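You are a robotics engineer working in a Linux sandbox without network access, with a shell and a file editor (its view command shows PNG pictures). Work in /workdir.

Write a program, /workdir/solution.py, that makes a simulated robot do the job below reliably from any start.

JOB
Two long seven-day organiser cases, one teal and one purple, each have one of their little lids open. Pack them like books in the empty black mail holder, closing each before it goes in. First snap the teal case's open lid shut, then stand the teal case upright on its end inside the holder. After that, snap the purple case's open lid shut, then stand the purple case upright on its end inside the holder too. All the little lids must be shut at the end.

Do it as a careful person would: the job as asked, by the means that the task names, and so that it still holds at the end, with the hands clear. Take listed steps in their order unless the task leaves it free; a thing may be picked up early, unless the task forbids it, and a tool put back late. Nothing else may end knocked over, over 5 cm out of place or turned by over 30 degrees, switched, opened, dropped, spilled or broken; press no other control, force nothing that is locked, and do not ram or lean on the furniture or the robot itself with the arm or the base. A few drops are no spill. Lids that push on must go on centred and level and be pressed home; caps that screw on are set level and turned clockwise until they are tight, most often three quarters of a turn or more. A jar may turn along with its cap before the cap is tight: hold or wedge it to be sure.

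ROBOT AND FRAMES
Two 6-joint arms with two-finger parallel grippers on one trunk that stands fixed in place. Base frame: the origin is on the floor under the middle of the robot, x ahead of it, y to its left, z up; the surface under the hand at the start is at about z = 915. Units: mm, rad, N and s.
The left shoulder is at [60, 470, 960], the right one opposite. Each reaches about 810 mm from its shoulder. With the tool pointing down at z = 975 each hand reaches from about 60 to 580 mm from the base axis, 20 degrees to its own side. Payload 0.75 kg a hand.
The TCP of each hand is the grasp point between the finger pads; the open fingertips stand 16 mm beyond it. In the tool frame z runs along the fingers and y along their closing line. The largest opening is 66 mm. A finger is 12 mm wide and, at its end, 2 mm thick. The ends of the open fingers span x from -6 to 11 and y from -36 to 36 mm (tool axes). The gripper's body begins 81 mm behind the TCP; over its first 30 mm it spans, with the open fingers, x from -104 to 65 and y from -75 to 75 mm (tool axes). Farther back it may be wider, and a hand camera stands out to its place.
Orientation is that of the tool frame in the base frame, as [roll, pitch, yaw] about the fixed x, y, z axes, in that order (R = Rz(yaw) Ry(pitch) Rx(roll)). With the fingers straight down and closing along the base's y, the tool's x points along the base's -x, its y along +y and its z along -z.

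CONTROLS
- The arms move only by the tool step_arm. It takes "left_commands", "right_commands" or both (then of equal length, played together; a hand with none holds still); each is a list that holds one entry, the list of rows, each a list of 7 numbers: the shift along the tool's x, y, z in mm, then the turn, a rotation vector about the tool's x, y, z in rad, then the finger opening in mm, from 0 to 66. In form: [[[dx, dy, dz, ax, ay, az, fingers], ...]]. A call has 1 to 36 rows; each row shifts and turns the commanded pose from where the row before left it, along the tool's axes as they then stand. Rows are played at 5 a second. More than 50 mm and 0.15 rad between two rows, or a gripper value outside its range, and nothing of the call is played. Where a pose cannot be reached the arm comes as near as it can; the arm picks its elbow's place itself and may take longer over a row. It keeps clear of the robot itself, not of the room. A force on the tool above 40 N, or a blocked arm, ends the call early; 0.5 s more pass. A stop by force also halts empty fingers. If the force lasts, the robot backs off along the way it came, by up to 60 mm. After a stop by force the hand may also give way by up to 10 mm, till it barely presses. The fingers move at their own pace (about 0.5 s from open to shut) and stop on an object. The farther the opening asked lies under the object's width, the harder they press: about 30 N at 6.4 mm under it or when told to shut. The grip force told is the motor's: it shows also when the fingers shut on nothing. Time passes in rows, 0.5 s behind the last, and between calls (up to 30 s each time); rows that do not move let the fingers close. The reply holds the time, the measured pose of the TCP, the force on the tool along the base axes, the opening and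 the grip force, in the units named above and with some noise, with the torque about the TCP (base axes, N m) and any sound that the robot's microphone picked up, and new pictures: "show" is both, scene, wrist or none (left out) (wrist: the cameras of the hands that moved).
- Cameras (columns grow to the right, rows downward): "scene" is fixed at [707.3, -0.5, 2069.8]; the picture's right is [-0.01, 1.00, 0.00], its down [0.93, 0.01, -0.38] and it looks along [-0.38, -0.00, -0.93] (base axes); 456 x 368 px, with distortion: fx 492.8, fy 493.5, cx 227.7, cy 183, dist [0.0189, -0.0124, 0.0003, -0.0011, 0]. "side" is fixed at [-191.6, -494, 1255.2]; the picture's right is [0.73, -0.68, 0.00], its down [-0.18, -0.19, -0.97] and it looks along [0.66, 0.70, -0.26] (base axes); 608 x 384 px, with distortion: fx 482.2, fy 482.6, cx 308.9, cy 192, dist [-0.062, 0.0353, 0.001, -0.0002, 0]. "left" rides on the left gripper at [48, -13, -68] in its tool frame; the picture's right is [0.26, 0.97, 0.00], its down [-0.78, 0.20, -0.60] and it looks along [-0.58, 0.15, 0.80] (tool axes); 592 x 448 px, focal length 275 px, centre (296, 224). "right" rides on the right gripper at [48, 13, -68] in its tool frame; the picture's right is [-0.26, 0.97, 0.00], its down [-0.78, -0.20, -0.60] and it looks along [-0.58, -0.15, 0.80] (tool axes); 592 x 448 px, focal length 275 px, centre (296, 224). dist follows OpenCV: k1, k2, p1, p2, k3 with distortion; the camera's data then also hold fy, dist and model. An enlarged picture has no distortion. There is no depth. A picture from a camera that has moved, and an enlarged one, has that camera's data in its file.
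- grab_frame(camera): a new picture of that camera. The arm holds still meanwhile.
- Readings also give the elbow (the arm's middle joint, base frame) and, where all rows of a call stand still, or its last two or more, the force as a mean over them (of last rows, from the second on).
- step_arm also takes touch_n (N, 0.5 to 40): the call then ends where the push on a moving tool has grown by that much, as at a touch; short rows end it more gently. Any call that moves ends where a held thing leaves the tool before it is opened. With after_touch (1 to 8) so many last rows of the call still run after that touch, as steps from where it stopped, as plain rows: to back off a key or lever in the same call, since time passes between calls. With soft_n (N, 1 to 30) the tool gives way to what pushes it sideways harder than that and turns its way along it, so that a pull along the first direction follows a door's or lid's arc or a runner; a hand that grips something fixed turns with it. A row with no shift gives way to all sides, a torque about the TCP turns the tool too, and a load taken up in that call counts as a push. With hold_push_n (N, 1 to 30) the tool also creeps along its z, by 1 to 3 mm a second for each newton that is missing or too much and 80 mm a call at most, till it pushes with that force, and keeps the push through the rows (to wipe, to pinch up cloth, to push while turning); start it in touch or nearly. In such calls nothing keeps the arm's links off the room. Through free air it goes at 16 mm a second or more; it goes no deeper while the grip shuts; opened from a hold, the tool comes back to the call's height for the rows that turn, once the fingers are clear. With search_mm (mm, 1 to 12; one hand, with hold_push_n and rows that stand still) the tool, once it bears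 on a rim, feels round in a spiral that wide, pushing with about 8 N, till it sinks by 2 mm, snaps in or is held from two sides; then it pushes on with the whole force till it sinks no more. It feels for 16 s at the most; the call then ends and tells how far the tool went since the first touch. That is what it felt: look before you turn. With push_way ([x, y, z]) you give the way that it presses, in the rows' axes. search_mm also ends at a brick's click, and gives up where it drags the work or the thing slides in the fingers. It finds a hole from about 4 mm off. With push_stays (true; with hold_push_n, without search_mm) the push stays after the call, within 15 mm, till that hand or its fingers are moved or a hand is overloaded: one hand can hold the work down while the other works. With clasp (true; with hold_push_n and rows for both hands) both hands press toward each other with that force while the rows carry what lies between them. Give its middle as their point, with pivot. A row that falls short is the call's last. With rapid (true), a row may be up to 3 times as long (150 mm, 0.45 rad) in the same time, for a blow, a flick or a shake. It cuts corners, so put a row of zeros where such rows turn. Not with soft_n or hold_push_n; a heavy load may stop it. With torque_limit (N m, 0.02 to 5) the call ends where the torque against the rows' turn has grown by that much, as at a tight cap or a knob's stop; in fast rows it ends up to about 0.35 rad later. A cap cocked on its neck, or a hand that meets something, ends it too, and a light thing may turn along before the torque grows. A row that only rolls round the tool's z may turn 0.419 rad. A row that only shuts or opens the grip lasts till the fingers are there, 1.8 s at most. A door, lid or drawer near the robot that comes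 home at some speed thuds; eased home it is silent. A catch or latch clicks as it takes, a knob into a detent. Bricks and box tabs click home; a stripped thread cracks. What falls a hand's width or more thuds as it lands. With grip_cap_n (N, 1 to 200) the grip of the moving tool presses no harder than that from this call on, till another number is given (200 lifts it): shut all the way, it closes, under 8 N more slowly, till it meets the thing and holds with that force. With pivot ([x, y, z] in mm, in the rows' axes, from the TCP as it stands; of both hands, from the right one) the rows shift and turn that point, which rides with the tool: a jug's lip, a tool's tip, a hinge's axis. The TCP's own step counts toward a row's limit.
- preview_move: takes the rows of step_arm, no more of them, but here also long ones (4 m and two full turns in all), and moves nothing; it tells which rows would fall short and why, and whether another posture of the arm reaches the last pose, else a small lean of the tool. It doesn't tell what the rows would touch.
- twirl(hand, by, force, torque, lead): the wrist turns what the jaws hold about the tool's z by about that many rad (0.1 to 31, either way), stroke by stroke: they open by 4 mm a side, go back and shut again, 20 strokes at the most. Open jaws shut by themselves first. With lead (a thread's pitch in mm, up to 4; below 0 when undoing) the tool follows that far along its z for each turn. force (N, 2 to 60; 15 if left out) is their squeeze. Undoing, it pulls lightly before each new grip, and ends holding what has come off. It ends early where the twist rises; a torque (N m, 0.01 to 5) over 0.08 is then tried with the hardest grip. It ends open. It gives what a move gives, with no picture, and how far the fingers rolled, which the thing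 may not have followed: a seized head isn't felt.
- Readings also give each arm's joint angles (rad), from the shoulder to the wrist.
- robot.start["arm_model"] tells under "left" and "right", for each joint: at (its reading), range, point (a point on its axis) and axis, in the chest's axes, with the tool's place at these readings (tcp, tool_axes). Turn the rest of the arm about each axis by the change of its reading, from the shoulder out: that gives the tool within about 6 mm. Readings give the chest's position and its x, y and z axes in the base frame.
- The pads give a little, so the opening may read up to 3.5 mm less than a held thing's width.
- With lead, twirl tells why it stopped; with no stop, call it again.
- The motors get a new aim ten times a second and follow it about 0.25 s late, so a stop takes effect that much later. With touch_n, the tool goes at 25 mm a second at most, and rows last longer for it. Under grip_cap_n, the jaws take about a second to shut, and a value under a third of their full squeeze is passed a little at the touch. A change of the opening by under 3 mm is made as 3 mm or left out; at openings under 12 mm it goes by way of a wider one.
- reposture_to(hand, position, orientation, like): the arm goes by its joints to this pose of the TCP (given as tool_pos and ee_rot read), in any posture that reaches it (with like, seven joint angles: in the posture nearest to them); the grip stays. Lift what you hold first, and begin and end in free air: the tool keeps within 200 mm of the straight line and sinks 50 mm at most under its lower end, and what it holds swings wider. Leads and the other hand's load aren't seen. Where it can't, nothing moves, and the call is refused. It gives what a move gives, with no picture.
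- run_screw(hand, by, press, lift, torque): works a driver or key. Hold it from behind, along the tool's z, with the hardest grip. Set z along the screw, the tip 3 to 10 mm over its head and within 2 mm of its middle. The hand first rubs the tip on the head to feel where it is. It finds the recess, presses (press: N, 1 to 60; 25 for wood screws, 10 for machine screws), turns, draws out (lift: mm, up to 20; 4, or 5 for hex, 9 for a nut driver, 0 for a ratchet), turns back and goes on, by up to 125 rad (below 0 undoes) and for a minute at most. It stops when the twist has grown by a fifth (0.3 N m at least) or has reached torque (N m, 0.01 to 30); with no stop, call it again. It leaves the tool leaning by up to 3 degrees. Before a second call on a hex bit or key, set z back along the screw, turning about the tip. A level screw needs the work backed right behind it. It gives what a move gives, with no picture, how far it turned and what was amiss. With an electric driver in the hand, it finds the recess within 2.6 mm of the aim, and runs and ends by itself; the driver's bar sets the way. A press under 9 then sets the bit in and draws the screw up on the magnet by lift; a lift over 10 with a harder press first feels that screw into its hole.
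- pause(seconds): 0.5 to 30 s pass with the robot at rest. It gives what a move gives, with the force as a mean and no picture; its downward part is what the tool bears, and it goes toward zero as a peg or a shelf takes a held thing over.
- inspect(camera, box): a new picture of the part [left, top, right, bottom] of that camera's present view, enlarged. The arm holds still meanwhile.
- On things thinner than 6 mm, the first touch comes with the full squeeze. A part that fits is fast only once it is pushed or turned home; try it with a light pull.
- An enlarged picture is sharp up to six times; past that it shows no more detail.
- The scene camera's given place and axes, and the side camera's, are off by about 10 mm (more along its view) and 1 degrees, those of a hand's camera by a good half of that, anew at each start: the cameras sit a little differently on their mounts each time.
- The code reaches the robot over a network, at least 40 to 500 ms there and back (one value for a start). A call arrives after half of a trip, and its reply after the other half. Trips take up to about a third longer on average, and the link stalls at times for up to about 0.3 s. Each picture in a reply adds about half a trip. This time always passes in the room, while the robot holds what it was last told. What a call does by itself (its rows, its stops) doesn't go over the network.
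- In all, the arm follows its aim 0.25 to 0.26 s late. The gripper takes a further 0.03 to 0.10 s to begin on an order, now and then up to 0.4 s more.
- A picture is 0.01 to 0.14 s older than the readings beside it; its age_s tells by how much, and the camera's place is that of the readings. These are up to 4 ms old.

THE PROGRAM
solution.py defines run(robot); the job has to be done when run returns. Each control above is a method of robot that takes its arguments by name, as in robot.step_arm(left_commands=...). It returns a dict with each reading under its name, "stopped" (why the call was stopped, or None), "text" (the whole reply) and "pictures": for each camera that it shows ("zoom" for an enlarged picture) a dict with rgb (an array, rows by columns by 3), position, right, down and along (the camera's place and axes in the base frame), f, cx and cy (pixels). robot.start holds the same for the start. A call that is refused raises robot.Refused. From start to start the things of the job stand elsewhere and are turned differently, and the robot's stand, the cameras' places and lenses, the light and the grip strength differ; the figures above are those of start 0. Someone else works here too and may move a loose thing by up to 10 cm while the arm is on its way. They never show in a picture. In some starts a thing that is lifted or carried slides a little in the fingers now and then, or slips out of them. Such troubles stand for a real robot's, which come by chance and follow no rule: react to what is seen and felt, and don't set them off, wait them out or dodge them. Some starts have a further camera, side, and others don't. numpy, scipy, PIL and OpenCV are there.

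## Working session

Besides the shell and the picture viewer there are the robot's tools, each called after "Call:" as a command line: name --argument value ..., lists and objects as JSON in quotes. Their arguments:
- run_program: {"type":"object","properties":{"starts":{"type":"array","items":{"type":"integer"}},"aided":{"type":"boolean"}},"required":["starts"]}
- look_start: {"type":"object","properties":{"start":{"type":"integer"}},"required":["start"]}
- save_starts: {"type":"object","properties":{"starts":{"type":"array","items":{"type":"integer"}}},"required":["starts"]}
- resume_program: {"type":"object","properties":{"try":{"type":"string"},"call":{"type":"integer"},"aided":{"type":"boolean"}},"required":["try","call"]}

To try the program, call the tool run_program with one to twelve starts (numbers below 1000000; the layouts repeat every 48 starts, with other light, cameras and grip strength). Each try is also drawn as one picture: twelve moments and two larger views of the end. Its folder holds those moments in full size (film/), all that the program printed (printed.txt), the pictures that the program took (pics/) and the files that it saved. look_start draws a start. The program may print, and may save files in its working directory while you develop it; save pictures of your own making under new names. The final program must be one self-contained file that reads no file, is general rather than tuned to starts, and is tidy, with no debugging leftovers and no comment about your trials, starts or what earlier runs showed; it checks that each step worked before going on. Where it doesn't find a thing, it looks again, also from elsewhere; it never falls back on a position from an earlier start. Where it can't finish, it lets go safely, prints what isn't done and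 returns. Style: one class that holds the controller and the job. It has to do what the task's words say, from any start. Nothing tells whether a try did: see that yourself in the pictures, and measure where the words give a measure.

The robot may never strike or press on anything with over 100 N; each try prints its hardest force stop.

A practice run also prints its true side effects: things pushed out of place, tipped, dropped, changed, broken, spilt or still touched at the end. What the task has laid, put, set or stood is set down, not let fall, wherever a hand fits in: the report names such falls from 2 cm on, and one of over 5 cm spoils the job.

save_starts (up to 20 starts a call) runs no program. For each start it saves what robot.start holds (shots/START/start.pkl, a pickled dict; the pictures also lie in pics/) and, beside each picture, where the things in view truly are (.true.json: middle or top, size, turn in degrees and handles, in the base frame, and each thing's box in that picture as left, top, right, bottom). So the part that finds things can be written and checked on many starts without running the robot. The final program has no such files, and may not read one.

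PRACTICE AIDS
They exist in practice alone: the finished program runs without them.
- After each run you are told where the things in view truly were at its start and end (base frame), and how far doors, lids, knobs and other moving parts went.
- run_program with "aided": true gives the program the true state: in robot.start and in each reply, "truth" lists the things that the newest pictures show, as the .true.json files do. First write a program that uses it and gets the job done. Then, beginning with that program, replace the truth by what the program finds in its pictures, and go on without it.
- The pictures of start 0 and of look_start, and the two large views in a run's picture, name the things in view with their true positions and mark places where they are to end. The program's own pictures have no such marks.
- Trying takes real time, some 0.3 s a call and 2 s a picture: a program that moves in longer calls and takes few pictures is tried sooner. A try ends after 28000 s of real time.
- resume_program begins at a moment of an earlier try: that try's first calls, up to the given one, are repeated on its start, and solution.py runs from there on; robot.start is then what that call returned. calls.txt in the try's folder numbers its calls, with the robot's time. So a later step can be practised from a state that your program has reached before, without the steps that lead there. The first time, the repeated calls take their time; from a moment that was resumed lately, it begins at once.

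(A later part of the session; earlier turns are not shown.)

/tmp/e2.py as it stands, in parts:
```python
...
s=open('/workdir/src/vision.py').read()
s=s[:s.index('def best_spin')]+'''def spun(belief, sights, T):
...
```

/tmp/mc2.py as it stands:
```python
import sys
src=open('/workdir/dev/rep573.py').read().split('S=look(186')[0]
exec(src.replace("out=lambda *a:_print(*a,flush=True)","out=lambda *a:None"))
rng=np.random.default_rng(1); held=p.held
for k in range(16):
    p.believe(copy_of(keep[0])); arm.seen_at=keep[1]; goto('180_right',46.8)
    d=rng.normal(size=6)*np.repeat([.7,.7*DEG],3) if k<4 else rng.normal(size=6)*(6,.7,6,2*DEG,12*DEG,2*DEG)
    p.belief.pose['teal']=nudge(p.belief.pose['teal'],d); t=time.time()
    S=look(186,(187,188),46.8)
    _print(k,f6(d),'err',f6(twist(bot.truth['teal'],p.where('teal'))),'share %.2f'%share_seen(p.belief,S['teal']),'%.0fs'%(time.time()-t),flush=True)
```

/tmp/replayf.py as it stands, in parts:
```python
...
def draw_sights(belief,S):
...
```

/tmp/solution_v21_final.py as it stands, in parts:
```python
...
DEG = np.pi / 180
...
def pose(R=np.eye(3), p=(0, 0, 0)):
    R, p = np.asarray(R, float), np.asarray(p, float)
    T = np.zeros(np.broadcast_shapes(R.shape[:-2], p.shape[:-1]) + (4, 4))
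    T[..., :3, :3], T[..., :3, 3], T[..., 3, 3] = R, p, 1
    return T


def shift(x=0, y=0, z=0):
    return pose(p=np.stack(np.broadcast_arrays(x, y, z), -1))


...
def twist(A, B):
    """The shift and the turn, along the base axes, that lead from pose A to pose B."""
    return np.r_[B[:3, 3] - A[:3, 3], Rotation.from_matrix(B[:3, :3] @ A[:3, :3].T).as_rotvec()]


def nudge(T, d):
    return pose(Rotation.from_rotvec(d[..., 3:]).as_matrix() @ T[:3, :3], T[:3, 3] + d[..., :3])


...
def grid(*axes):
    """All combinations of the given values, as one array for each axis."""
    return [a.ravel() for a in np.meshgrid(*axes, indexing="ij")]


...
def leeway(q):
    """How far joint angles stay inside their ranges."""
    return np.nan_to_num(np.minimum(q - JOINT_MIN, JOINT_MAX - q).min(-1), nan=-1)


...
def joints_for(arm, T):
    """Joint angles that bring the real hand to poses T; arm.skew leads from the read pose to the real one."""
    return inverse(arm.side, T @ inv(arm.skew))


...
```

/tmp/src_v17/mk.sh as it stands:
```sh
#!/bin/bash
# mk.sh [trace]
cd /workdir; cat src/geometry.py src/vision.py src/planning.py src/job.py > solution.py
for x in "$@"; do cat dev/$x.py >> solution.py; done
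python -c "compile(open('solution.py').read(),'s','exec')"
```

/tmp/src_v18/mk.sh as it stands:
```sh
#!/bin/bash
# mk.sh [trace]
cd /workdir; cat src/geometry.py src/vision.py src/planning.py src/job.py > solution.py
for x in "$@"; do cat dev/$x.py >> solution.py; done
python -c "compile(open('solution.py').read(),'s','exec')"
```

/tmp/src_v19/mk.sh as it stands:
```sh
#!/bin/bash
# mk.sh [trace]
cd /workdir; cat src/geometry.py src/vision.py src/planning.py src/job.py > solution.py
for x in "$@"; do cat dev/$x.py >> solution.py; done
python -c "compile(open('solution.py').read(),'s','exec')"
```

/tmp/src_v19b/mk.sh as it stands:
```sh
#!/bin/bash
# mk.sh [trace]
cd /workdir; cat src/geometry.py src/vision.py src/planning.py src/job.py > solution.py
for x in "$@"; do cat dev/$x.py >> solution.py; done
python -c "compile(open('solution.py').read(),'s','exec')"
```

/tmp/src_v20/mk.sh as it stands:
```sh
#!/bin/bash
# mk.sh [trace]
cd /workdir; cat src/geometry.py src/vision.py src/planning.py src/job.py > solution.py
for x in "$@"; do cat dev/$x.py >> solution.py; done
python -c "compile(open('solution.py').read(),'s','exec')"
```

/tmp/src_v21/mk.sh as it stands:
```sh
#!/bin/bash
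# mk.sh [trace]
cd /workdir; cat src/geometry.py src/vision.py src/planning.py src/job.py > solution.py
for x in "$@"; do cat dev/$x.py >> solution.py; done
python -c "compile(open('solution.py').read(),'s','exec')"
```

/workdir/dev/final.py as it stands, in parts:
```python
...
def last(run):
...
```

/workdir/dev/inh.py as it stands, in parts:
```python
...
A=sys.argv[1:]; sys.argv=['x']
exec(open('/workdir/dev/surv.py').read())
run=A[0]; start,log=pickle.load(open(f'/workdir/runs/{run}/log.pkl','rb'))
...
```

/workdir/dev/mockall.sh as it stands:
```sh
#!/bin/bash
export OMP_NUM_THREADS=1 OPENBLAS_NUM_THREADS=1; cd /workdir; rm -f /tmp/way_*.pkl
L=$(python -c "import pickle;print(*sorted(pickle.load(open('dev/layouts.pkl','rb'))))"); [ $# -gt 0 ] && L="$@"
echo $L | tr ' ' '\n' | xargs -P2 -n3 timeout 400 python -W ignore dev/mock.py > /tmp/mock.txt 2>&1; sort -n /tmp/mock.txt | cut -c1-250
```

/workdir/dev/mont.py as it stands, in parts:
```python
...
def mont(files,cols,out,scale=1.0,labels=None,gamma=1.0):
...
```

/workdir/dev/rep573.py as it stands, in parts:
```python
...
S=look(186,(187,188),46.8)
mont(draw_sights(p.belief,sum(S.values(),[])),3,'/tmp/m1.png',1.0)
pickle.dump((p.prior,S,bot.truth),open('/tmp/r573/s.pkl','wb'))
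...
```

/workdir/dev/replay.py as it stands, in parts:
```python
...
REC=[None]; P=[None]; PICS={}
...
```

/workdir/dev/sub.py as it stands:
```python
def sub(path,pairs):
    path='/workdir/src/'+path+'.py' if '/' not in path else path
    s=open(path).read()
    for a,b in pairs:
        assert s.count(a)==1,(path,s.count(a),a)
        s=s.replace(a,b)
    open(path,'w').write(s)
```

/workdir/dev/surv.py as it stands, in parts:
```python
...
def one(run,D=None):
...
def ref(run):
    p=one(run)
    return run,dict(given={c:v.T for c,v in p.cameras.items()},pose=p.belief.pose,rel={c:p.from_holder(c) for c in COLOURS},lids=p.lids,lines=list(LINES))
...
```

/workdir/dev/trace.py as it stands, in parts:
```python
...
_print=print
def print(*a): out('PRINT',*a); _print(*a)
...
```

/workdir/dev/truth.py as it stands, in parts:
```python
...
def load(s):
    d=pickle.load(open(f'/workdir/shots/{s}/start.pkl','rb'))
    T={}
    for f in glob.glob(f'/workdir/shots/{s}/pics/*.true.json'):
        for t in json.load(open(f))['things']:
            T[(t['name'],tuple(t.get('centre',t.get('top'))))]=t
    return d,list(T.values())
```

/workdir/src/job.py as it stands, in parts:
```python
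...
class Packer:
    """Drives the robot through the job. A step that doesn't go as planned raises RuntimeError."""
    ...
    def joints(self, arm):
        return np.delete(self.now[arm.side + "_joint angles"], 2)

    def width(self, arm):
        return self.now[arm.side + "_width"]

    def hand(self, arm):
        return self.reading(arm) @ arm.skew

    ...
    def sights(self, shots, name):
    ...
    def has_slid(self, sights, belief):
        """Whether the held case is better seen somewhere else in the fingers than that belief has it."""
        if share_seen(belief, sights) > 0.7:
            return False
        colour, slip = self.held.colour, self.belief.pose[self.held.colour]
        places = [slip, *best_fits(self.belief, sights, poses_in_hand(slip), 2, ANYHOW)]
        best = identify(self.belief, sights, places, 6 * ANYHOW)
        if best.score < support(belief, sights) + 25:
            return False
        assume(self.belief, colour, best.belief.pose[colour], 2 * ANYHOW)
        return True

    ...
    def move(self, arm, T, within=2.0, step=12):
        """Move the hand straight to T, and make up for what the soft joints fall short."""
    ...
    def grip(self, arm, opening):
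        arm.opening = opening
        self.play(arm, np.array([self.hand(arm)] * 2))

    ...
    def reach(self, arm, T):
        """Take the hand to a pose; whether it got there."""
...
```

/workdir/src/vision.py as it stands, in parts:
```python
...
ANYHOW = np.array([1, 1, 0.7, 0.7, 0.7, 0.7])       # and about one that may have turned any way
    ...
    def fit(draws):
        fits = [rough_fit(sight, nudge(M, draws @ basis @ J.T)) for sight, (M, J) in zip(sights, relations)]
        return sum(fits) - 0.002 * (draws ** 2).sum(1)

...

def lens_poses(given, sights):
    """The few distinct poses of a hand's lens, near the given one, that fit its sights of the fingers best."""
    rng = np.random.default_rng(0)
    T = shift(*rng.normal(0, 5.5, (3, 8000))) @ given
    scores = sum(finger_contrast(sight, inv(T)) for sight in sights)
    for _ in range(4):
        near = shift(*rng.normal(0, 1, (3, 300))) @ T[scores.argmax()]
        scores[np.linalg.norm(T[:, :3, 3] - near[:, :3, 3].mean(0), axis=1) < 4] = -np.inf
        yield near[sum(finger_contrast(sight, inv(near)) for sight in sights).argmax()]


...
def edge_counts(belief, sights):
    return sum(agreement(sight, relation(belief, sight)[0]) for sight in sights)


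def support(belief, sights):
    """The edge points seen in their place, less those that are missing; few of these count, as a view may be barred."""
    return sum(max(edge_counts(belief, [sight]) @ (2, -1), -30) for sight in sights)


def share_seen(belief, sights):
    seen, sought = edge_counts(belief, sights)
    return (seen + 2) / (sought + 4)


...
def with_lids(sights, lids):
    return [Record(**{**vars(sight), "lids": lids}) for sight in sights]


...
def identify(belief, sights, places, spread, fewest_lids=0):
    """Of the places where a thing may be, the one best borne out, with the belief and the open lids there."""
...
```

```bash
cd /workdir && python - <<'E'
import sys; sys.path.insert(0,'dev')
from sub import sub
sub('vision',[('''def lens_poses(given, sights):''','''def plain_slides(slip, up):
    """A few such poses, evenly spread: the case has slid up or down, and turned about the line of the grip."""
    far, angle = grid((-12, 0, 12), np.arange(-40, 41, 16) * DEG)
    return nudge(slip, np.c_[np.outer(far, up * (1, 0, 1)), np.outer(angle, (0, 1, 0))])


def lens_poses(given, sights):''')])
sub('job',[('''        best = identify(self.belief, sights, places, 6 * ANYHOW)
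        if best.score < support(belief, sights) + 25:''','''        best = identify(self.belief, sights, places, 6 * ANYHOW)
        if max(best.share, share_seen(belief, sights)) < 0.5:
            places = plain_slides(slip, self.hand(self.held.arm)[2, :3])
            best = max(best, identify(self.belief, sights, places, (6, 1, 6, 2, 6, 2)), key=lambda fit: fit.score)
        if best.score < support(belief, sights) + 25:''')])
sub('/workdir/dev/rep573.py',[('bot.n=n','bot.n=int(n[:3])')])
E
awk 'length>120' src/*.py; sed -i 's/range(16)/range(22)/; s/k<4/k<0/' /tmp/mc2.py; export OMP_NUM_THREADS=1 OPENBLAS_NUM_THREADS=1; timeout 570 python -W ignore /tmp/mc2.py 2>&1 | tail -22
```

```text
0 (2 1 2|-2.6 10.9 0.9) err (2 2 -1|-0.6 -1.0 2.8) share 0.79 1s
1 (-3 0 2|0.6 0.3 1.1) err (2 2 -0|-0.4 -0.7 1.8) share 0.78 1s
2 (-4 -0 -3|1.2 0.5 -0.6) err (2 2 -0|-0.4 -0.7 1.8) share 0.78 1s
3 (-5 -0 0|-0.6 15.5 2.0) err (2 2 -0|-0.4 -0.7 1.9) share 0.78 15s
4 (-16 -1 -1|-0.8 2.6 0.4) err (2 2 -0|-0.4 -0.7 1.9) share 0.78 17s
5 (13 -1 -2|4.1 7.8 1.3) err (2 2 -0|-0.4 -0.6 1.0) share 0.77 2s
6 (-3 -1 1|0.2 -14.7 -1.4) err (2 2 -0|-0.3 -0.8 1.8) share 0.78 17s
7 (-0 -1 -1|0.2 0.4 -1.0) err (2 2 -0|-0.4 -0.7 2.0) share 0.78 2s
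8 (4 1 2|-1.6 8.8 -1.0) err (2 2 -1|-0.4 -1.0 2.5) share 0.78 2s
9 (5 -1 5|-0.0 -15.0 -0.6) err (2 2 -0|-0.4 -0.8 1.8) share 0.78 5s
10 (0 0 -6|-2.2 2.4 -0.9) err (2 2 -1|-0.4 -1.0 2.9) share 0.79 2s
11 (1 1 -10|0.5 14.7 -0.6) err (2 2 -1|-0.4 -1.1 2.1) share 0.76 2s
12 (-5 1 2|1.8 -4.1 -3.0) err (2 2 -0|-0.3 -0.8 1.7) share 0.78 2s
13 (-1 -0 5|0.4 -19.6 -2.4) err (2 2 -0|-0.3 -0.8 1.9) share 0.78 20s
14 (5 0 -4|-0.0 5.3 0.9) err (2 2 -1|-0.4 -0.9 2.1) share 0.80 2s
15 (5 0 -1|-0.5 12.7 -4.5) err (2 2 -1|-0.4 -1.2 2.4) share 0.74 5s
16 (-1 0 -9|0.7 -7.8 1.7) err (2 2 -0|-0.3 -0.7 1.9) share 0.79 2s
17 (-1 0 7|0.8 -10.5 -3.0) err (2 2 -0|-0.3 -0.8 1.8) share 0.78 18s
18 (11 -0 -4|0.3 -2.3 1.7) err (2 2 -0|-0.3 -0.7 1.9) share 0.79 2s
19 (0 0 -4|0.9 -12.4 1.3) err (2 2 -0|-0.4 -0.7 1.9) share 0.78 18s
20 (9 -1 -15|1.2 30.6 -2.0) err (2 2 -1|-0.4 -1.0 2.3) share 0.78 5s
21 (-8 0 -5|-1.0 -4.2 1.1) err (2 2 -0|-0.4 -0.7 2.0) share 0.78 19s
```

```bash
cd /workdir && ls dev; sed -n 1,12p dev/mock.py | cut -c1-200; (dev/mockall.sh > /tmp/mockall.out 2>&1; echo done >> /tmp/mockall.out) ; cut -c1-150 /tmp/mockall.out
```

```text
a.txt
ajar.py
b.txt
band.py
band2.py
calls.py
cams.pkl
carry.py
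col.py
d1.py
d2.py
dbg.py
exp1.py
exp2.py
exp3.py
f1.py
f2.py
f3.py
faults.py
final.py
findtest.py
fing.py
flip.py
fric.py
fric2.py
fric3.py
fz.py
graspinfo.py
harness.py
harness2.py
hist.py
hv.py
inh.py
jumps.py
kin.py
layouts.pkl
layouts.py
lens.py
lens2.py
lens3.py
lens4.py
lens5.py
lensdata.py
m1.png
m2.png
m3.png
mk.sh
mkfaults.py
mock.py
mockall.sh
mont.py
multi.py
mv.sh
near.py
p1.py
p2.py
p2a.txt
p2b.txt
p3.py
p4.py
p5.py
pressinfo.py
prog.py
rect.py
rep573.py
replay.py
skewfit.py
slides.py
snap.py
stops.py
sub.py
summ.py
summ2.py
surv.py
t10.py
t11.py
t12.py
t13.py
t2.py
t3.py
t4.py
t5.py
t6.py
t7.py
t8.py
t9.py
t_kin.py
tp.py
tr.sh
trace.py
truth.py
v1.py
v2.py
v3.pkl
v3.py
v3.txt
v4.py
v5.py
vis.py
weak.py
# kinematic mock with oracle vision: mock.py [v] layouts...
import sys,os,pickle,time
os.environ['REPLAY']='1'
exec(''.join(open(f'/workdir/src/{f}.py').read() for f in('geometry','vision','planning','job'))+open('/workdir/dev/trace.py').read())
Ls=pickle.load(open('/workdir/dev/layouts.pkl','rb'))
class Mock:
    class Refused(Exception): pass
    def __init__(s,k):
        s.start=pickle.load(open(next(p for p in (f'/workdir/shots/{k+48*j}/start.pkl' for j in range(99)) if os.path.exists(p)),'rb')); s.O=dict(Ls[k]['O']); s.lids={'teal':{3:70*DEG},'purple':{5:70*
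        s.now={a:b for a,b in s.start.items() if a!='pictures'}; s.held=None; s.room=s.O['holder']; s.low={}; s.n=0; s.truth={}; s.rows=0
        s.T={a:pose(Rotation.from_euler('xyz',s.now[a+'_ee_rot']).as_matrix(),s.now[a+'_tool_pos']) for a in SHOULDER}
    def note(s,k,g):
Still running in the background as job /tmp/bash_jobs.1000/019239630869 (pid 15738).
```

```bash
cd /workdir && cat dev/surv.py | cut -c1-220 | head -30; ls shots | wc -l
```

```text
# surv.py ref | surv.py test SEED0 SEED1 SCALE [filter]: first survey of logged runs, with fresh errors of the fixed cameras
import sys,glob,copy
ARGS=sys.argv[1:]
exec(open('/workdir/dev/replay.py').read().split("if __name__")[0])
from multiprocessing import Pool
def short(run):
    p=f'/tmp/surv/{run}.pkl'
    if not os.path.exists(p):
        os.makedirs('/tmp/surv',exist_ok=True)
        start,log=pickle.load(open(f'/workdir/runs/{run}/log.pkl','rb'))
        n=int([l for l in open(f'/workdir/runs/{run}/trace.txt') if l.split()[0] in('take','shut_lid','drag')][0].split('#')[1].split()[0])
        pickle.dump((start,log[:n]),open(p,'wb'))
    return pickle.load(open(p,'rb'))
def _park(s,arm): arm.home=s.joints(arm)
Packer.park=_park
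def _seek(s,c): raise End
Packer.seek=_seek
def shifted(pic,D):
    pic['position']=apply(D,np.array(pic['position'],float))
    for k in('right','down','along'): pic[k]=D[:3,:3]@np.array(pic[k],float)
def one(run,D=None):
    f=Fake.__new__(Fake); f.start,f.log=short(run); f.i=0; f.stop=len(f.log); f.last=dict(f.start); f.start=f.last; f.idle=0; f.used=set()
    if D:
        for c in D: shifted(f.start['pictures'][c],D[c])
        for name,kw,r in f.log:
            if kw.get('camera') in D:
                for pic in r['pictures'].values(): shifted(pic,D[kw['camera']])
    r=Rec(f); REC[0]=r; p=P[0]=Packer(r); LINES.clear(); t=time.time()
    for _ in range(3):
        try: p.survey(); break
46
```

```bash
cd /workdir && cut -c1-130 /tmp/mockall.out; sed -n 31,60p dev/surv.py | cut -c1-240; ls /tmp/surv | wc -l
```

```text
0 2 t=188 cpu 21 travel 4 0.2r 1.2r 0.3r 0.6r {'case-holder': (6, 42)} 
1 2 t=268 cpu 32 travel 11 0.0rD 0.7r 10.4rM 7.3r 1.4r 2.5r {'case-holder': (5, 80), 'holder': (4, 91)} 
2 2 t=305 cpu 46 travel 6 0.0lD 0.5l 6.8lM 2.8l 0.6r 4.6rM 3.1r {'case-holder': (6, 158)} 
3 2 t=233 cpu 34 travel 8 0.0rD 0.3r 1.5r 0.1r 0.5r {'case-holder': (6, 115)} 
4 2 t=181 cpu 19 travel 5 0.7l 2.5r 0.3r 2.0r {'case-holder': (6, 42)} 
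5 2 t=323 cpu 57 travel 5 0.0rD 1.6r 6.5r 3.8r 6.3rM 4.6lM 2.9l {'case-holder': (6, 166)} 
6 2 t=194 cpu 22 travel 8 1.7r 1.2r 0.5r 0.9r {'case-holder': (6, 45)} 
7 2 t=220 cpu 23 travel 8 2.4r 4.0rM 1.9r 2.3r 0.7r {'case-holder': (6, 61)} 
8 2 t=386 cpu 62 travel 11 1.3r 12.2lM 10.3rM 7.8r 0.1r 7.9rM 6.2lM 4.5l {'case-holder': (6, 207), 'holder': (5, 206)} 
9 2 t=226 cpu 26 travel 7 0.2r 3.9rM 0.8r 0.4r 0.5r {'case-holder': (6, 67)} 
10 2 t=295 cpu 50 travel 10 0.0lD 1.1l 6.9lM 4.7l 1.8l 1.1r {'swing': (0, 89), 'case-holder': (6, 99), 'holder': (5, 98)} 
11 2 t=281 cpu 70 travel 11 0.2l 6.3lM 4.5l 0.0rD 1.1l 0.9r {'swing': (0, 67), 'case-holder': (6, 77), 'holder': (5, 76)} 
12 2 t=253 cpu 47 travel 15 1.9l 6.8lM 4.5l 0.9l 2.0r {'swing': (0, 70), 'case-holder': (6, 80), 'holder': (5, 79)} 
13 2 t=182 cpu 28 travel 9 0.3r 1.8r 0.3r 0.6r {'case-holder': (6, 43)} 
14 2 t=196 cpu 32 travel 11 1.1r 0.9r -0.0r 0.8r {'case-holder': (6, 46)} 
15 2 t=213 cpu 48 travel 14 0.0rD 0.3r 0.9r -0.0r 1.0r {'case-holder': (6, 60)} 
16 2 t=284 cpu 56 travel 15 0.2l 7.5lM 4.9l 0.6r 7.4rM 6.0r {'swing': (7, 34), 'case-holder': (5, 141), 'holder': (4, 152)} 
17 2 t=351 cpu 76 travel 14 0.8l 6.1lM 2.3l 3.4l 5.4rM 4.0lM 1.9l {'case-holder': (6, 186)} 
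18 2 t=199 cpu 34 travel 10 0.8r 1.0r 0.1r 0.9r {'case-holder': (6, 44)} 
19 2 t=339 cpu 85 travel 19 2.2l 6.3lM 4.5l 0.0rD 0.8l 2.4rM 0.9r {'swing': (0, 69), 'case-holder': (6, 79), 'holder': (5, 78)} 
20 2 t=201 cpu 30 travel 11 1.4r 1.1r 0.1r 1.0r {'case-holder': (6, 51)} 
21 2 t=200 cpu 36 travel 15 1.6r 1.0r -0.0r 0.5r {'case-holder': (6, 52)} 
22 2 t=200 cpu 35 travel 13 0.2r 0.8r 0.4r 0.6r {'room': (6, 5), 'case-holder': (6, 46)} 
23 2 t=323 cpu 60 travel 10 0.0lD 0.6l 6.0lM 2.9l 0.6r 3.2rM 1.8r {'case-holder': (6, 100)} 
24 2 t=332 cpu 67 travel 24 0.0lD 2.9l 8.7lM 5.2rM 2.4r 0.1r 1.7r {'case-holder': (6, 170)} 
25 2 t=191 cpu 37 travel 17 1.6r 1.2r 0.6r 0.8r {'case-holder': (6, 48)} 
26 2 t=365 cpu 69 travel 24 0.6l 4.5lM 2.3l 2.5l 5.4rM 4.0lM 1.9l {'case-holder': (6, 194)} 
27 2 t=261 cpu 51 travel 10 0.0rD 0.8r 0.0rD 9.1r 2.0r 0.8r {'holder': (2, 63), 'case-holder': (6, 80)} ['the teal case has not fo
28 2 t=236 cpu 51 travel 12 0.5l 7.4rM 5.6r 0.6r 2.0r {'case-holder': (5, 66), 'holder': (4, 77)} 
29 2 t=182 cpu 36 travel 8 0.1r 1.1r 0.3r 0.9r {'case-holder': (6, 44)} 
30 2 t=179 cpu 33 travel 8 0.2r 1.0r 0.3r 0.6r {'case-holder': (6, 40)} 
31 2 t=195 cpu 42 travel 16 0.2r 1.0r 0.2r 0.8r {'case-holder': (5, 28)} 
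32 2 t=192 cpu 40 travel 15 0.2r 2.5r 0.3r 1.1r {'case-holder': (6, 46)} 
33 2 t=328 cpu 104 travel 14 0.0rD 2.3r 5.1lM 2.9l 0.0rD 1.4r 1.8r {'case-holder': (6, 111)} 
34 2 t=176 cpu 21 travel 8 0.4r 2.5r 0.3r 1.4r {'case-holder': (6, 40)} 
35 2 t=193 cpu 32 travel 12 0.1r 0.7r 1.8r 1.2r {'case-holder': (6, 43)} 
36 2 t=191 cpu 41 travel 13 0.2r 0.8r 0.3r 0.9r {'case-holder': (6, 44)} 
37 2 t=235 cpu 50 travel 11 0.0rD 0.8l 1.0r 0.3r 1.0r {'case-holder': (6, 65)} ['the left arm would have to reach too far']
38 2 t=213 cpu 39 travel 10 0.0rD 0.4r 0.8r 0.4r 0.5r {'case-holder': (6, 57)} 
39 2 t=193 cpu 41 travel 15 3.8r 3.2r 0.3r 1.3r {'case-holder': (6, 52)} 
40 2 t=301 cpu 61 travel 18 3.0l 7.2lM 5.0l 1.4l 7.0lM 4.8l {'case-holder': (6, 163), 'swing': (-1, 153), 'holder': (5, 162)} 
41 2 t=194 cpu 33 travel 10 0.2r 0.9r 0.3r 0.8r {'case-holder': (6, 48)} 
43 2 t=190 cpu 27 travel 11 0.3r 1.5r 0.3r 0.9r {'case-holder': (6, 44)} 
44 2 t=199 cpu 34 travel 9 0.1r 0.8r 0.6r 0.6r {'case-holder': (6, 45)} 
45 2 t=236 cpu 45 travel 10 1.1l 7.1rM 5.6r 0.6r 2.0r {'case-holder': (5, 66), 'holder': (4, 77)} 
47 2 t=181 cpu 34 travel 10 0.2r 1.2r 0.2r 0.9r {'case-holder': (6, 44)} 
done
        except RuntimeError as e: out('ERR',e)
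        except End: out('END'); break
    p.time=time.time()-t
    return p
def ref(run):
    p=one(run)
    return run,dict(given={c:v.T for c,v in p.cameras.items()},pose=p.belief.pose,rel={c:p.from_holder(c) for c in COLOURS},lids=p.lids,lines=list(LINES))
def errors(run,seed,scale):
    R=REF[run]; rng=np.random.default_rng([seed,int(run.split('start')[1])]); D={}
    for c in R['given']:
        T=R['pose'][c]; E=pose(Rotation.from_rotvec(rng.normal(0,0.6*DEG*scale,3)).as_matrix(),rng.normal(size=3)*(6,6,12)*scale)
        D[c]=T@E@inv(R['given'][c])
    return D
def test(a):
    run,seed,scale=a; R=REF[run]; p=one(run,errors(run,seed,scale)); bad=[]
    for c,l in zip(COLOURS,(3,5)):
        if c not in p.found: bad.append(c+' missing'); continue
        if set(p.lids[c])!={l}: bad.append(f'{c} lids {list(p.lids[c])}')
        d=twist(R['rel'][c],p.from_holder(c))
        if np.linalg.norm(d[:3])>12 or np.linalg.norm(d[3:])>4*DEG: bad.append(c+f6(d))
    return run,seed,bad,p.time,list(LINES)
RUNS=[r.split('/')[-2] for r in sorted(glob.glob('/workdir/runs/*/log.pkl')) if r.split('/')[-2]>='014']
if os.path.exists('/tmp/surv/ref.pkl'): REF=pickle.load(open('/tmp/surv/ref.pkl','rb'))
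if __name__=='__main__' and ARGS:
    if ARGS[0]=='ref':
        if len(ARGS)>1: REF.update(Pool(2).map(ref,[r for r in RUNS if any(x in r for x in ARGS[1:])],1))
        else: REF=dict(Pool(2).map(ref,RUNS,1))
        pickle.dump(REF,open('/tmp/surv/ref.pkl','wb'))
        for run,R in REF.items():
            if len(ARGS)==1 or any(x in run for x in ARGS[1:]): _print(run,[list(R['lids'][c]) for c in COLOURS],*[f6(twist(R['given'][c],R['pose'][c])) for c in R['given']],*[l.split()[-1] for l in R['lines'][-3:]])
68
```

```bash
cd /workdir && export OMP_NUM_THREADS=1 OPENBLAS_NUM_THREADS=1; cat > /tmp/m37.py <<'E'
import sys
src=open('/workdir/dev/mock.py').read()
i=src.index("Ls=pickle")
exec(src[:i])
_mv=Packer.move
def mv(s,arm,T,*a,**k):
    q=joints_for(arm,T)
    if leeway(q)<0.0: _print('MOVE',[f.name+':'+str(f.line) for f in traceback.extract_stack()[-4:-1]],np.round(q,2).tolist(),np.round(s.joints(arm),2).tolist())
    return _mv(s,arm,T,*a,**k)
Packer.move=mv
exec(src[i:])
E
timeout 300 python -W ignore /tmp/m37.py v 37 2>&1 | cut -c1-220 | head -24
```

```text
survey  #0 t=0
drag teal #6 t=18
  stroke 0s right risk 0.0 z[ 0.3  0.2 -0.9] x[-0.  -1.  -0.3] at [-70.9   7.8  54.5] [-59.5 -53.5   0. ]
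shut_lid teal #21 t=49
  stroke 0s left risk 0.8 z[ 0.3  0.  -1. ] x[1.  0.  0.3] at [ -1.9 -15.   53.1] 
PRINT setback: the left arm would have to reach too far
back_off  #35 t=77
survey  #37 t=80
take teal #42 t=91
  slots 8s [ 0.   2.  10.6  0.7  0. ]
  plan_standing 3s right risk 1.0 pick 0.1 face 0 from (-30,-142,2) grasp [-99.  -4.  24.] z[ 0.  0. -1.] x[-1.  0.  0.] slot [62.  8.] facing 90 tilt 15
      q3=0.66@0 m0.21 cW=6@6
stand  #50 t=105
let_go  #65 t=128
survey  #70 t=138
shut_lid purple #76 t=149
  stroke 0s right risk 0.3 z[-0.3  0.  -1. ] x[-1.   0.   0.3] at [ 69.9 -15.   53.1] 
take purple #90 t=175
  plan_standing 3s right risk 1.0 pick 0.2 face 0 from (25,-250,-180) grasp [99. -4. 24.] z[ 0.  0. -1.] x[1. 0. 0.] slot [-34.3  12.6] facing 80 tilt 0
      q5=0.39@3 m0.24 fH=18@5 cW=6@6
stand  #98 t=193
let_go  #113 t=215
survey  #118 t=224
37 2 t=235 cpu 43 travel 9 0.0rD 0.8l 1.0r 0.3r 1.0r {'case-holder': (6, 65)} ['the left arm would have to reach too far']
```

```bash
cd /workdir && export OMP_NUM_THREADS=1 OPENBLAS_NUM_THREADS=1; python - <<'E'
import sys; sys.path.insert(0,'dev')
from sub import sub
sub('job',[('''    def back_off(self, arm):
        """Lift shut fingers off whatever they touch; take others back the way they came out of free air."""
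        trail, shut = np.array(arm.trail[::-1]), self.width(arm) < 15
        lifts = shift(z=np.array([55, 40, 25, 15])) @ self.hand(arm)
        try:
            if shut:
                self.move(arm, lifts[np.minimum(leeway(joints_for(arm, lifts)), 0).argmax()], 12)
''','''    def lift(self, arm, height):
        """Raise the hand by that height, or by as much of it as is within reach."""
        lifts = shift(z=np.linspace(height, 15, 4)) @ self.hand(arm)
        self.move(arm, lifts[np.minimum(leeway(joints_for(arm, lifts)), 0).argmax()], height / 4)

    def back_off(self, arm):
        """Lift shut fingers off whatever they touch; take others back the way they came out of free air."""
        trail, shut = np.array(arm.trail[::-1]), self.width(arm) < 15
        try:
            if shut:
                self.lift(arm, 55)
'''),('''        self.move(arm, shift(z=30) @ self.hand(arm), 8)
''','''        self.lift(arm, 30)
''')])
E
timeout 300 python -W ignore dev/mock.py 37 27 2>&1 | cut -c1-220 | head -24
```

```text
37 2 t=232 cpu 42 travel 8 0.0rD 0.8l 1.0r 0.3r 1.0r {'case-holder': (6, 64)} 
27 2 t=261 cpu 41 travel 8 0.0rD 0.8r 0.0rD 9.1r 2.0r 0.8r {'holder': (2, 63), 'case-holder': (6, 80)} ['the teal case has not followed the fingers']
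```

```bash
cd /workdir && export OMP_NUM_THREADS=1 OPENBLAS_NUM_THREADS=1; sed -n '61,$p' dev/surv.py | cut -c1-260; python - <<'E'
import pickle
print(len(pickle.load(open('/tmp/surv/ref.pkl','rb'))))
E
```

```text
    else:
        jobs=[(r,s,float(ARGS[3])) for s in range(int(ARGS[1]),int(ARGS[2])) for r in RUNS if len(ARGS)<5 or any(x in r for x in ARGS[4:])]
        res=[]
        for x in Pool(2).imap(test,jobs,1):
            res.append(x)
            if x[2]: _print(x[0],x[1],x[2],*[l.split()[-1] for l in x[4][-3:]],flush=True)
        _print(len(res),'tests',sum(bool(x[2]) for x in res),'bad; mean time',np.mean([x[3] for x in res]).round(1))
        pickle.dump(res,open('/tmp/surv/last.pkl','wb'))
49
```

```bash
cd /workdir && export OMP_NUM_THREADS=1 OPENBLAS_NUM_THREADS=1; R=$(python -c "
import pickle;print(*pickle.load(open('/tmp/surv/ref.pkl','rb')))"); timeout 1500 python -W ignore dev/surv.py test 77 78 1.0 $R 2>&1 | cut -c1-200 | tail; sed 's#/workdir/src/#/tmp/src_v21/#' dev/mock.py > /tmp/mock21.py; timeout 200 python -W ignore /tmp/mock21.py 27 | cut -c1-200
```

```text
Still running in the background as job /tmp/bash_jobs.1000/b759c770410d (pid 16059).
```

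```bash
cat /tmp/bash_jobs.1000/b759c770410d/stdout
```

```text
018_start350 77 ['teal(2 -6 -2|-0.2 -0.2 -179.5)'] 126/153,150/157 194/244,0/0 233/259,177/190
49 tests 1 bad; mean time 25.2
27 2 t=261 cpu 51 travel 10 0.0rD 0.8r 0.0rD 9.1r 2.0r 0.8r {'holder': (2, 63), 'case-holder': (6, 80)} ['the teal case has not followed the fingers']
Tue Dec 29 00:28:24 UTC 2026
```

```bash
cd /workdir && export OMP_NUM_THREADS=1 OPENBLAS_NUM_THREADS=1; sed 's#/workdir/src/#/tmp/src_v21/#' dev/replay.py > /tmp/replay21.py; sed 's#/workdir/dev/replay.py#/tmp/replay21.py#' dev/surv.py > /tmp/surv21.py; echo v21; timeout 280 python -W ignore /tmp/surv21.py test 76 82 1.0 018_start350 2>&1 | cut -c1-200; echo v22; timeout 280 python -W ignore dev/surv.py test 76 82 1.0 018_start350 2>&1 | cut -c1-200; python - <<'E'
import pickle
R=pickle.load(open('/tmp/surv/ref.pkl','rb'))['018_start350']; print(*[l[:200] for l in R['lines']],sep='\n')
for x in pickle.load(open('/tmp/surv/last.pkl','rb')):
    if x[2]: print(*[l[:200] for l in x[4]],sep='\n'); break
E
```

```text
v21
018_start350 76 ['teal(1 -7 -0|0.1 -0.3 -179.4)'] 124/153,143/153 194/243,0/0 231/252,201/247
018_start350 77 ['teal(2 -6 -1|-0.2 -0.2 -179.6)'] 125/153,151/157 194/244,0/0 233/259,171/183
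018_start350 78 ['teal lids [4]', 'teal(1 -7 -0|-0.2 -0.5 -179.5)'] 132/153,141/154 200/249,0/0 233/259,191/223
018_start350 79 ['teal lids [4]', 'teal(1 -6 -1|-0.3 -0.5 -179.8)'] 125/152,152/160 201/251,0/0 234/255,139/142
018_start350 80 ['teal(2 -7 -1|-0.1 -0.5 -179.7)'] 130/152,144/155 195/244,0/0 233/259,191/230
018_start350 81 ['teal(2 -7 -1|-0.2 -0.7 -179.4)'] 133/153,148/158 195/244,0/0 232/259,186/223
6 tests 6 bad; mean time 18.9
v22
018_start350 76 ['teal(1 -7 -1|0.1 -0.3 -179.4)'] 125/153,143/153 194/243,0/0 230/252,201/247
018_start350 77 ['teal(2 -6 -2|-0.2 -0.2 -179.5)'] 126/153,150/157 194/244,0/0 233/259,177/190
018_start350 78 ['teal lids [4]', 'teal(1 -7 -0|-0.2 -0.5 -179.5)'] 132/153,141/154 200/249,0/0 233/259,191/223
018_start350 79 ['teal lids [4]', 'teal(1 -6 -1|-0.3 -0.5 -179.8)'] 125/152,152/160 201/251,0/0 234/255,139/142
018_start350 80 ['teal(2 -7 -1|-0.1 -0.5 -179.7)'] 130/152,144/155 195/244,0/0 233/259,191/230
018_start350 81 ['teal(2 -7 -1|-0.2 -0.7 -179.4)'] 133/153,148/158 195/244,0/0 232/259,186/223
6 tests 6 bad; mean time 22.8
survey  #0 t=0
  found teal #2 True (477 -104 915|-0.2 -0.1 14.8) {3: 70}  268/304,173/209 
  found purple #2 True (367 -220 915|0.1 0.1 169.3) {5: 70}  214/251,262/306 
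  found holder #4 None (380 23 915|0.2 0.0 -0.2) {}  125/152,208/219 
  found holder #12 None (378 21 915|0.1 0.0 -0.2) {}  130/152,147/158 
  found teal #12 True (477 -108 916|-0.2 0.1 14.5) {3: 70}  246/305,0/0 
  found purple #12 True (366 -224 915|0.1 0.0 169.1) {5: 70}  232/255,182/211 
survey  #0 t=0
  found teal #2 True (476 -115 915|-0.1 -0.0 14.6) {3: 70}  254/304,169/209 
  found purple #2 True (363 -233 915|-0.1 0.1 169.1) {5: 70}  220/247,262/307 
  found holder #4 None (376 10 915|-0.1 0.1 -0.5) {}  126/153,202/219 
  found holder #12 None (376 10 915|0.0 -0.0 -0.4) {}  125/153,143/153 
  found teal #12 True (476 -126 915|0.2 0.1 -165.1) {3: 70}  194/243,0/0 
  found purple #12 True (364 -235 915|0.0 -0.0 169.0) {5: 70}  230/252,201/247 
```

```bash
cd /workdir && export OMP_NUM_THREADS=1 OPENBLAS_NUM_THREADS=1; cat > /tmp/s350.py <<'E'
import sys; sys.argv=sys.argv[:1]
exec(open('/workdir/dev/surv.py').read())
_id=identify; IM=[]
def identify(belief,sights,places,spread,fewest_lids=0):
    if sights[0].name=='teal':
        for T in places:
            r=_id(belief,sights,[T],spread,fewest_lids); S=with_lids(sights,r.lids)
            _print(REC[0].n,f6(twist(np.eye(4),T)),'->',f6(twist(np.eye(4),r.belief.pose['teal'])),list(r.lids),r.score,[tuple(map(int,edge_counts(r.belief,[s]))) for s in S])
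            if REC[0].n>8: IM.append(draw_sights(r.belief,S[:1])[0])
    return _id(belief,sights,places,spread,fewest_lids)
p=one('018_start350')
mont(IM[:3],3,'/tmp/m1.png',1.0)
E
timeout 280 python -W ignore /tmp/s350.py
```

```text
2 (0 0 0|0.0 0.0 0.0) -> (0 0 0|0.0 0.0 0.0) [0] -30.0 [(0, 257), (0, 0)]
2 (478 -114 915|0.1 0.1 -165.6) -> (477 -113 915|0.1 0.0 -165.2) [3] 175 [(194, 252), (132, 225)]
2 (479 -110 915|-0.1 -0.0 14.4) -> (477 -104 915|-0.2 -0.1 14.8) [3] 369 [(268, 304), (173, 209)]
2 (522 -98 915|0.1 -0.0 15.2) -> (481 -103 915|0.1 -0.1 14.8) [3] 365 [(267, 304), (172, 209)]
12 (478 -107 915|-0.1 -0.1 14.7) -> (478 -107 915|-0.1 -0.1 14.8) [3] 183.0 [(244, 305), (0, 0)]
12 (479 -108 915|-0.1 0.1 14.4) -> (477 -108 916|-0.2 0.1 14.5) [3] 189.0 [(247, 305), (0, 0)]
12 (479 -113 915|0.1 0.3 -165.3) -> (479 -115 915|0.0 0.3 -165.0) [4] 140.0 [(193, 246), (0, 0)]
12 (424 -129 915|0.1 0.0 -161.1) -> (477 -115 915|0.1 -0.0 -165.0) [4] 144.0 [(198, 252), (0, 0)]
```

View /tmp/m1.png

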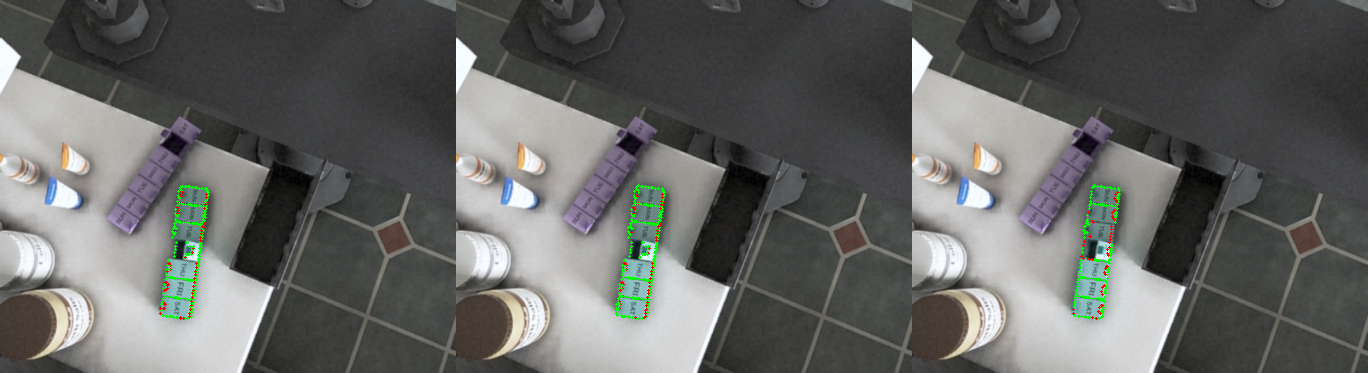

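```bash
cd /workdir && export OMP_NUM_THREADS=1 OPENBLAS_NUM_THREADS=1; sed -i "s/p=one('018_start350')/p=one('018_start350',errors('018_start350',77,1.0))/" /tmp/s350.py; timeout 280 python -W ignore /tmp/s350.py
```

```text
2 (0 0 0|0.0 0.0 0.0) -> (0 0 0|0.0 0.0 0.0) [0] -30.0 [(0, 257), (0, 0)]
2 (463 -117 915|-0.1 -0.3 -167.5) -> (469 -115 915|-0.2 -0.3 -165.4) [3] 169 [(192, 252), (131, 225)]
2 (493 -111 915|0.1 -0.1 -167.3) -> (473 -114 915|0.1 -0.1 -165.4) [3] 178 [(192, 251), (144, 243)]
2 (492 -109 915|-0.1 -0.1 12.0) -> (474 -106 915|-0.1 -0.0 14.6) [3] 438 [(278, 305), (247, 307)]
12 (478 -112 915|-0.1 -0.1 14.3) -> (478 -112 915|-0.1 -0.1 13.9) [3] 91.0 [(197, 303), (0, 0)]
12 (478 -112 915|-0.1 -0.0 14.0) -> (478 -112 915|-0.1 -0.0 13.7) [3] 89.0 [(196, 303), (0, 0)]
12 (477 -116 915|-0.2 0.1 -165.7) -> (480 -118 915|-0.1 0.1 -165.3) [3] 144.0 [(194, 244), (0, 0)]
12 (423 -134 915|-0.1 -0.0 -162.5) -> (477 -119 915|-0.1 -0.1 -165.3) [3] 143.0 [(193, 243), (0, 0)]
```

View /tmp/m1.png

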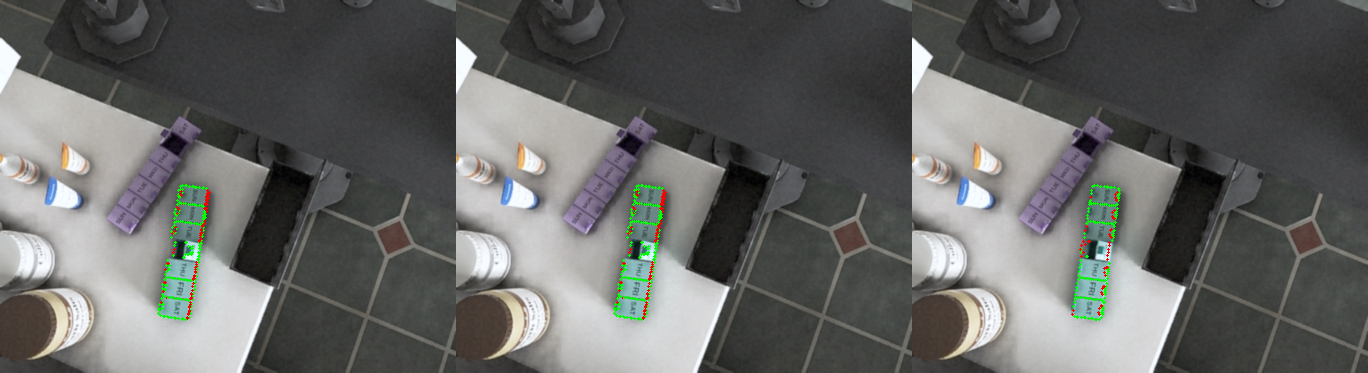

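```bash
cd /workdir && awk 'length>120' src/*.py; rm -rf /tmp/src_v22; cp -r src /tmp/src_v22; src/mk.sh trace
```

```text
(no output)
```

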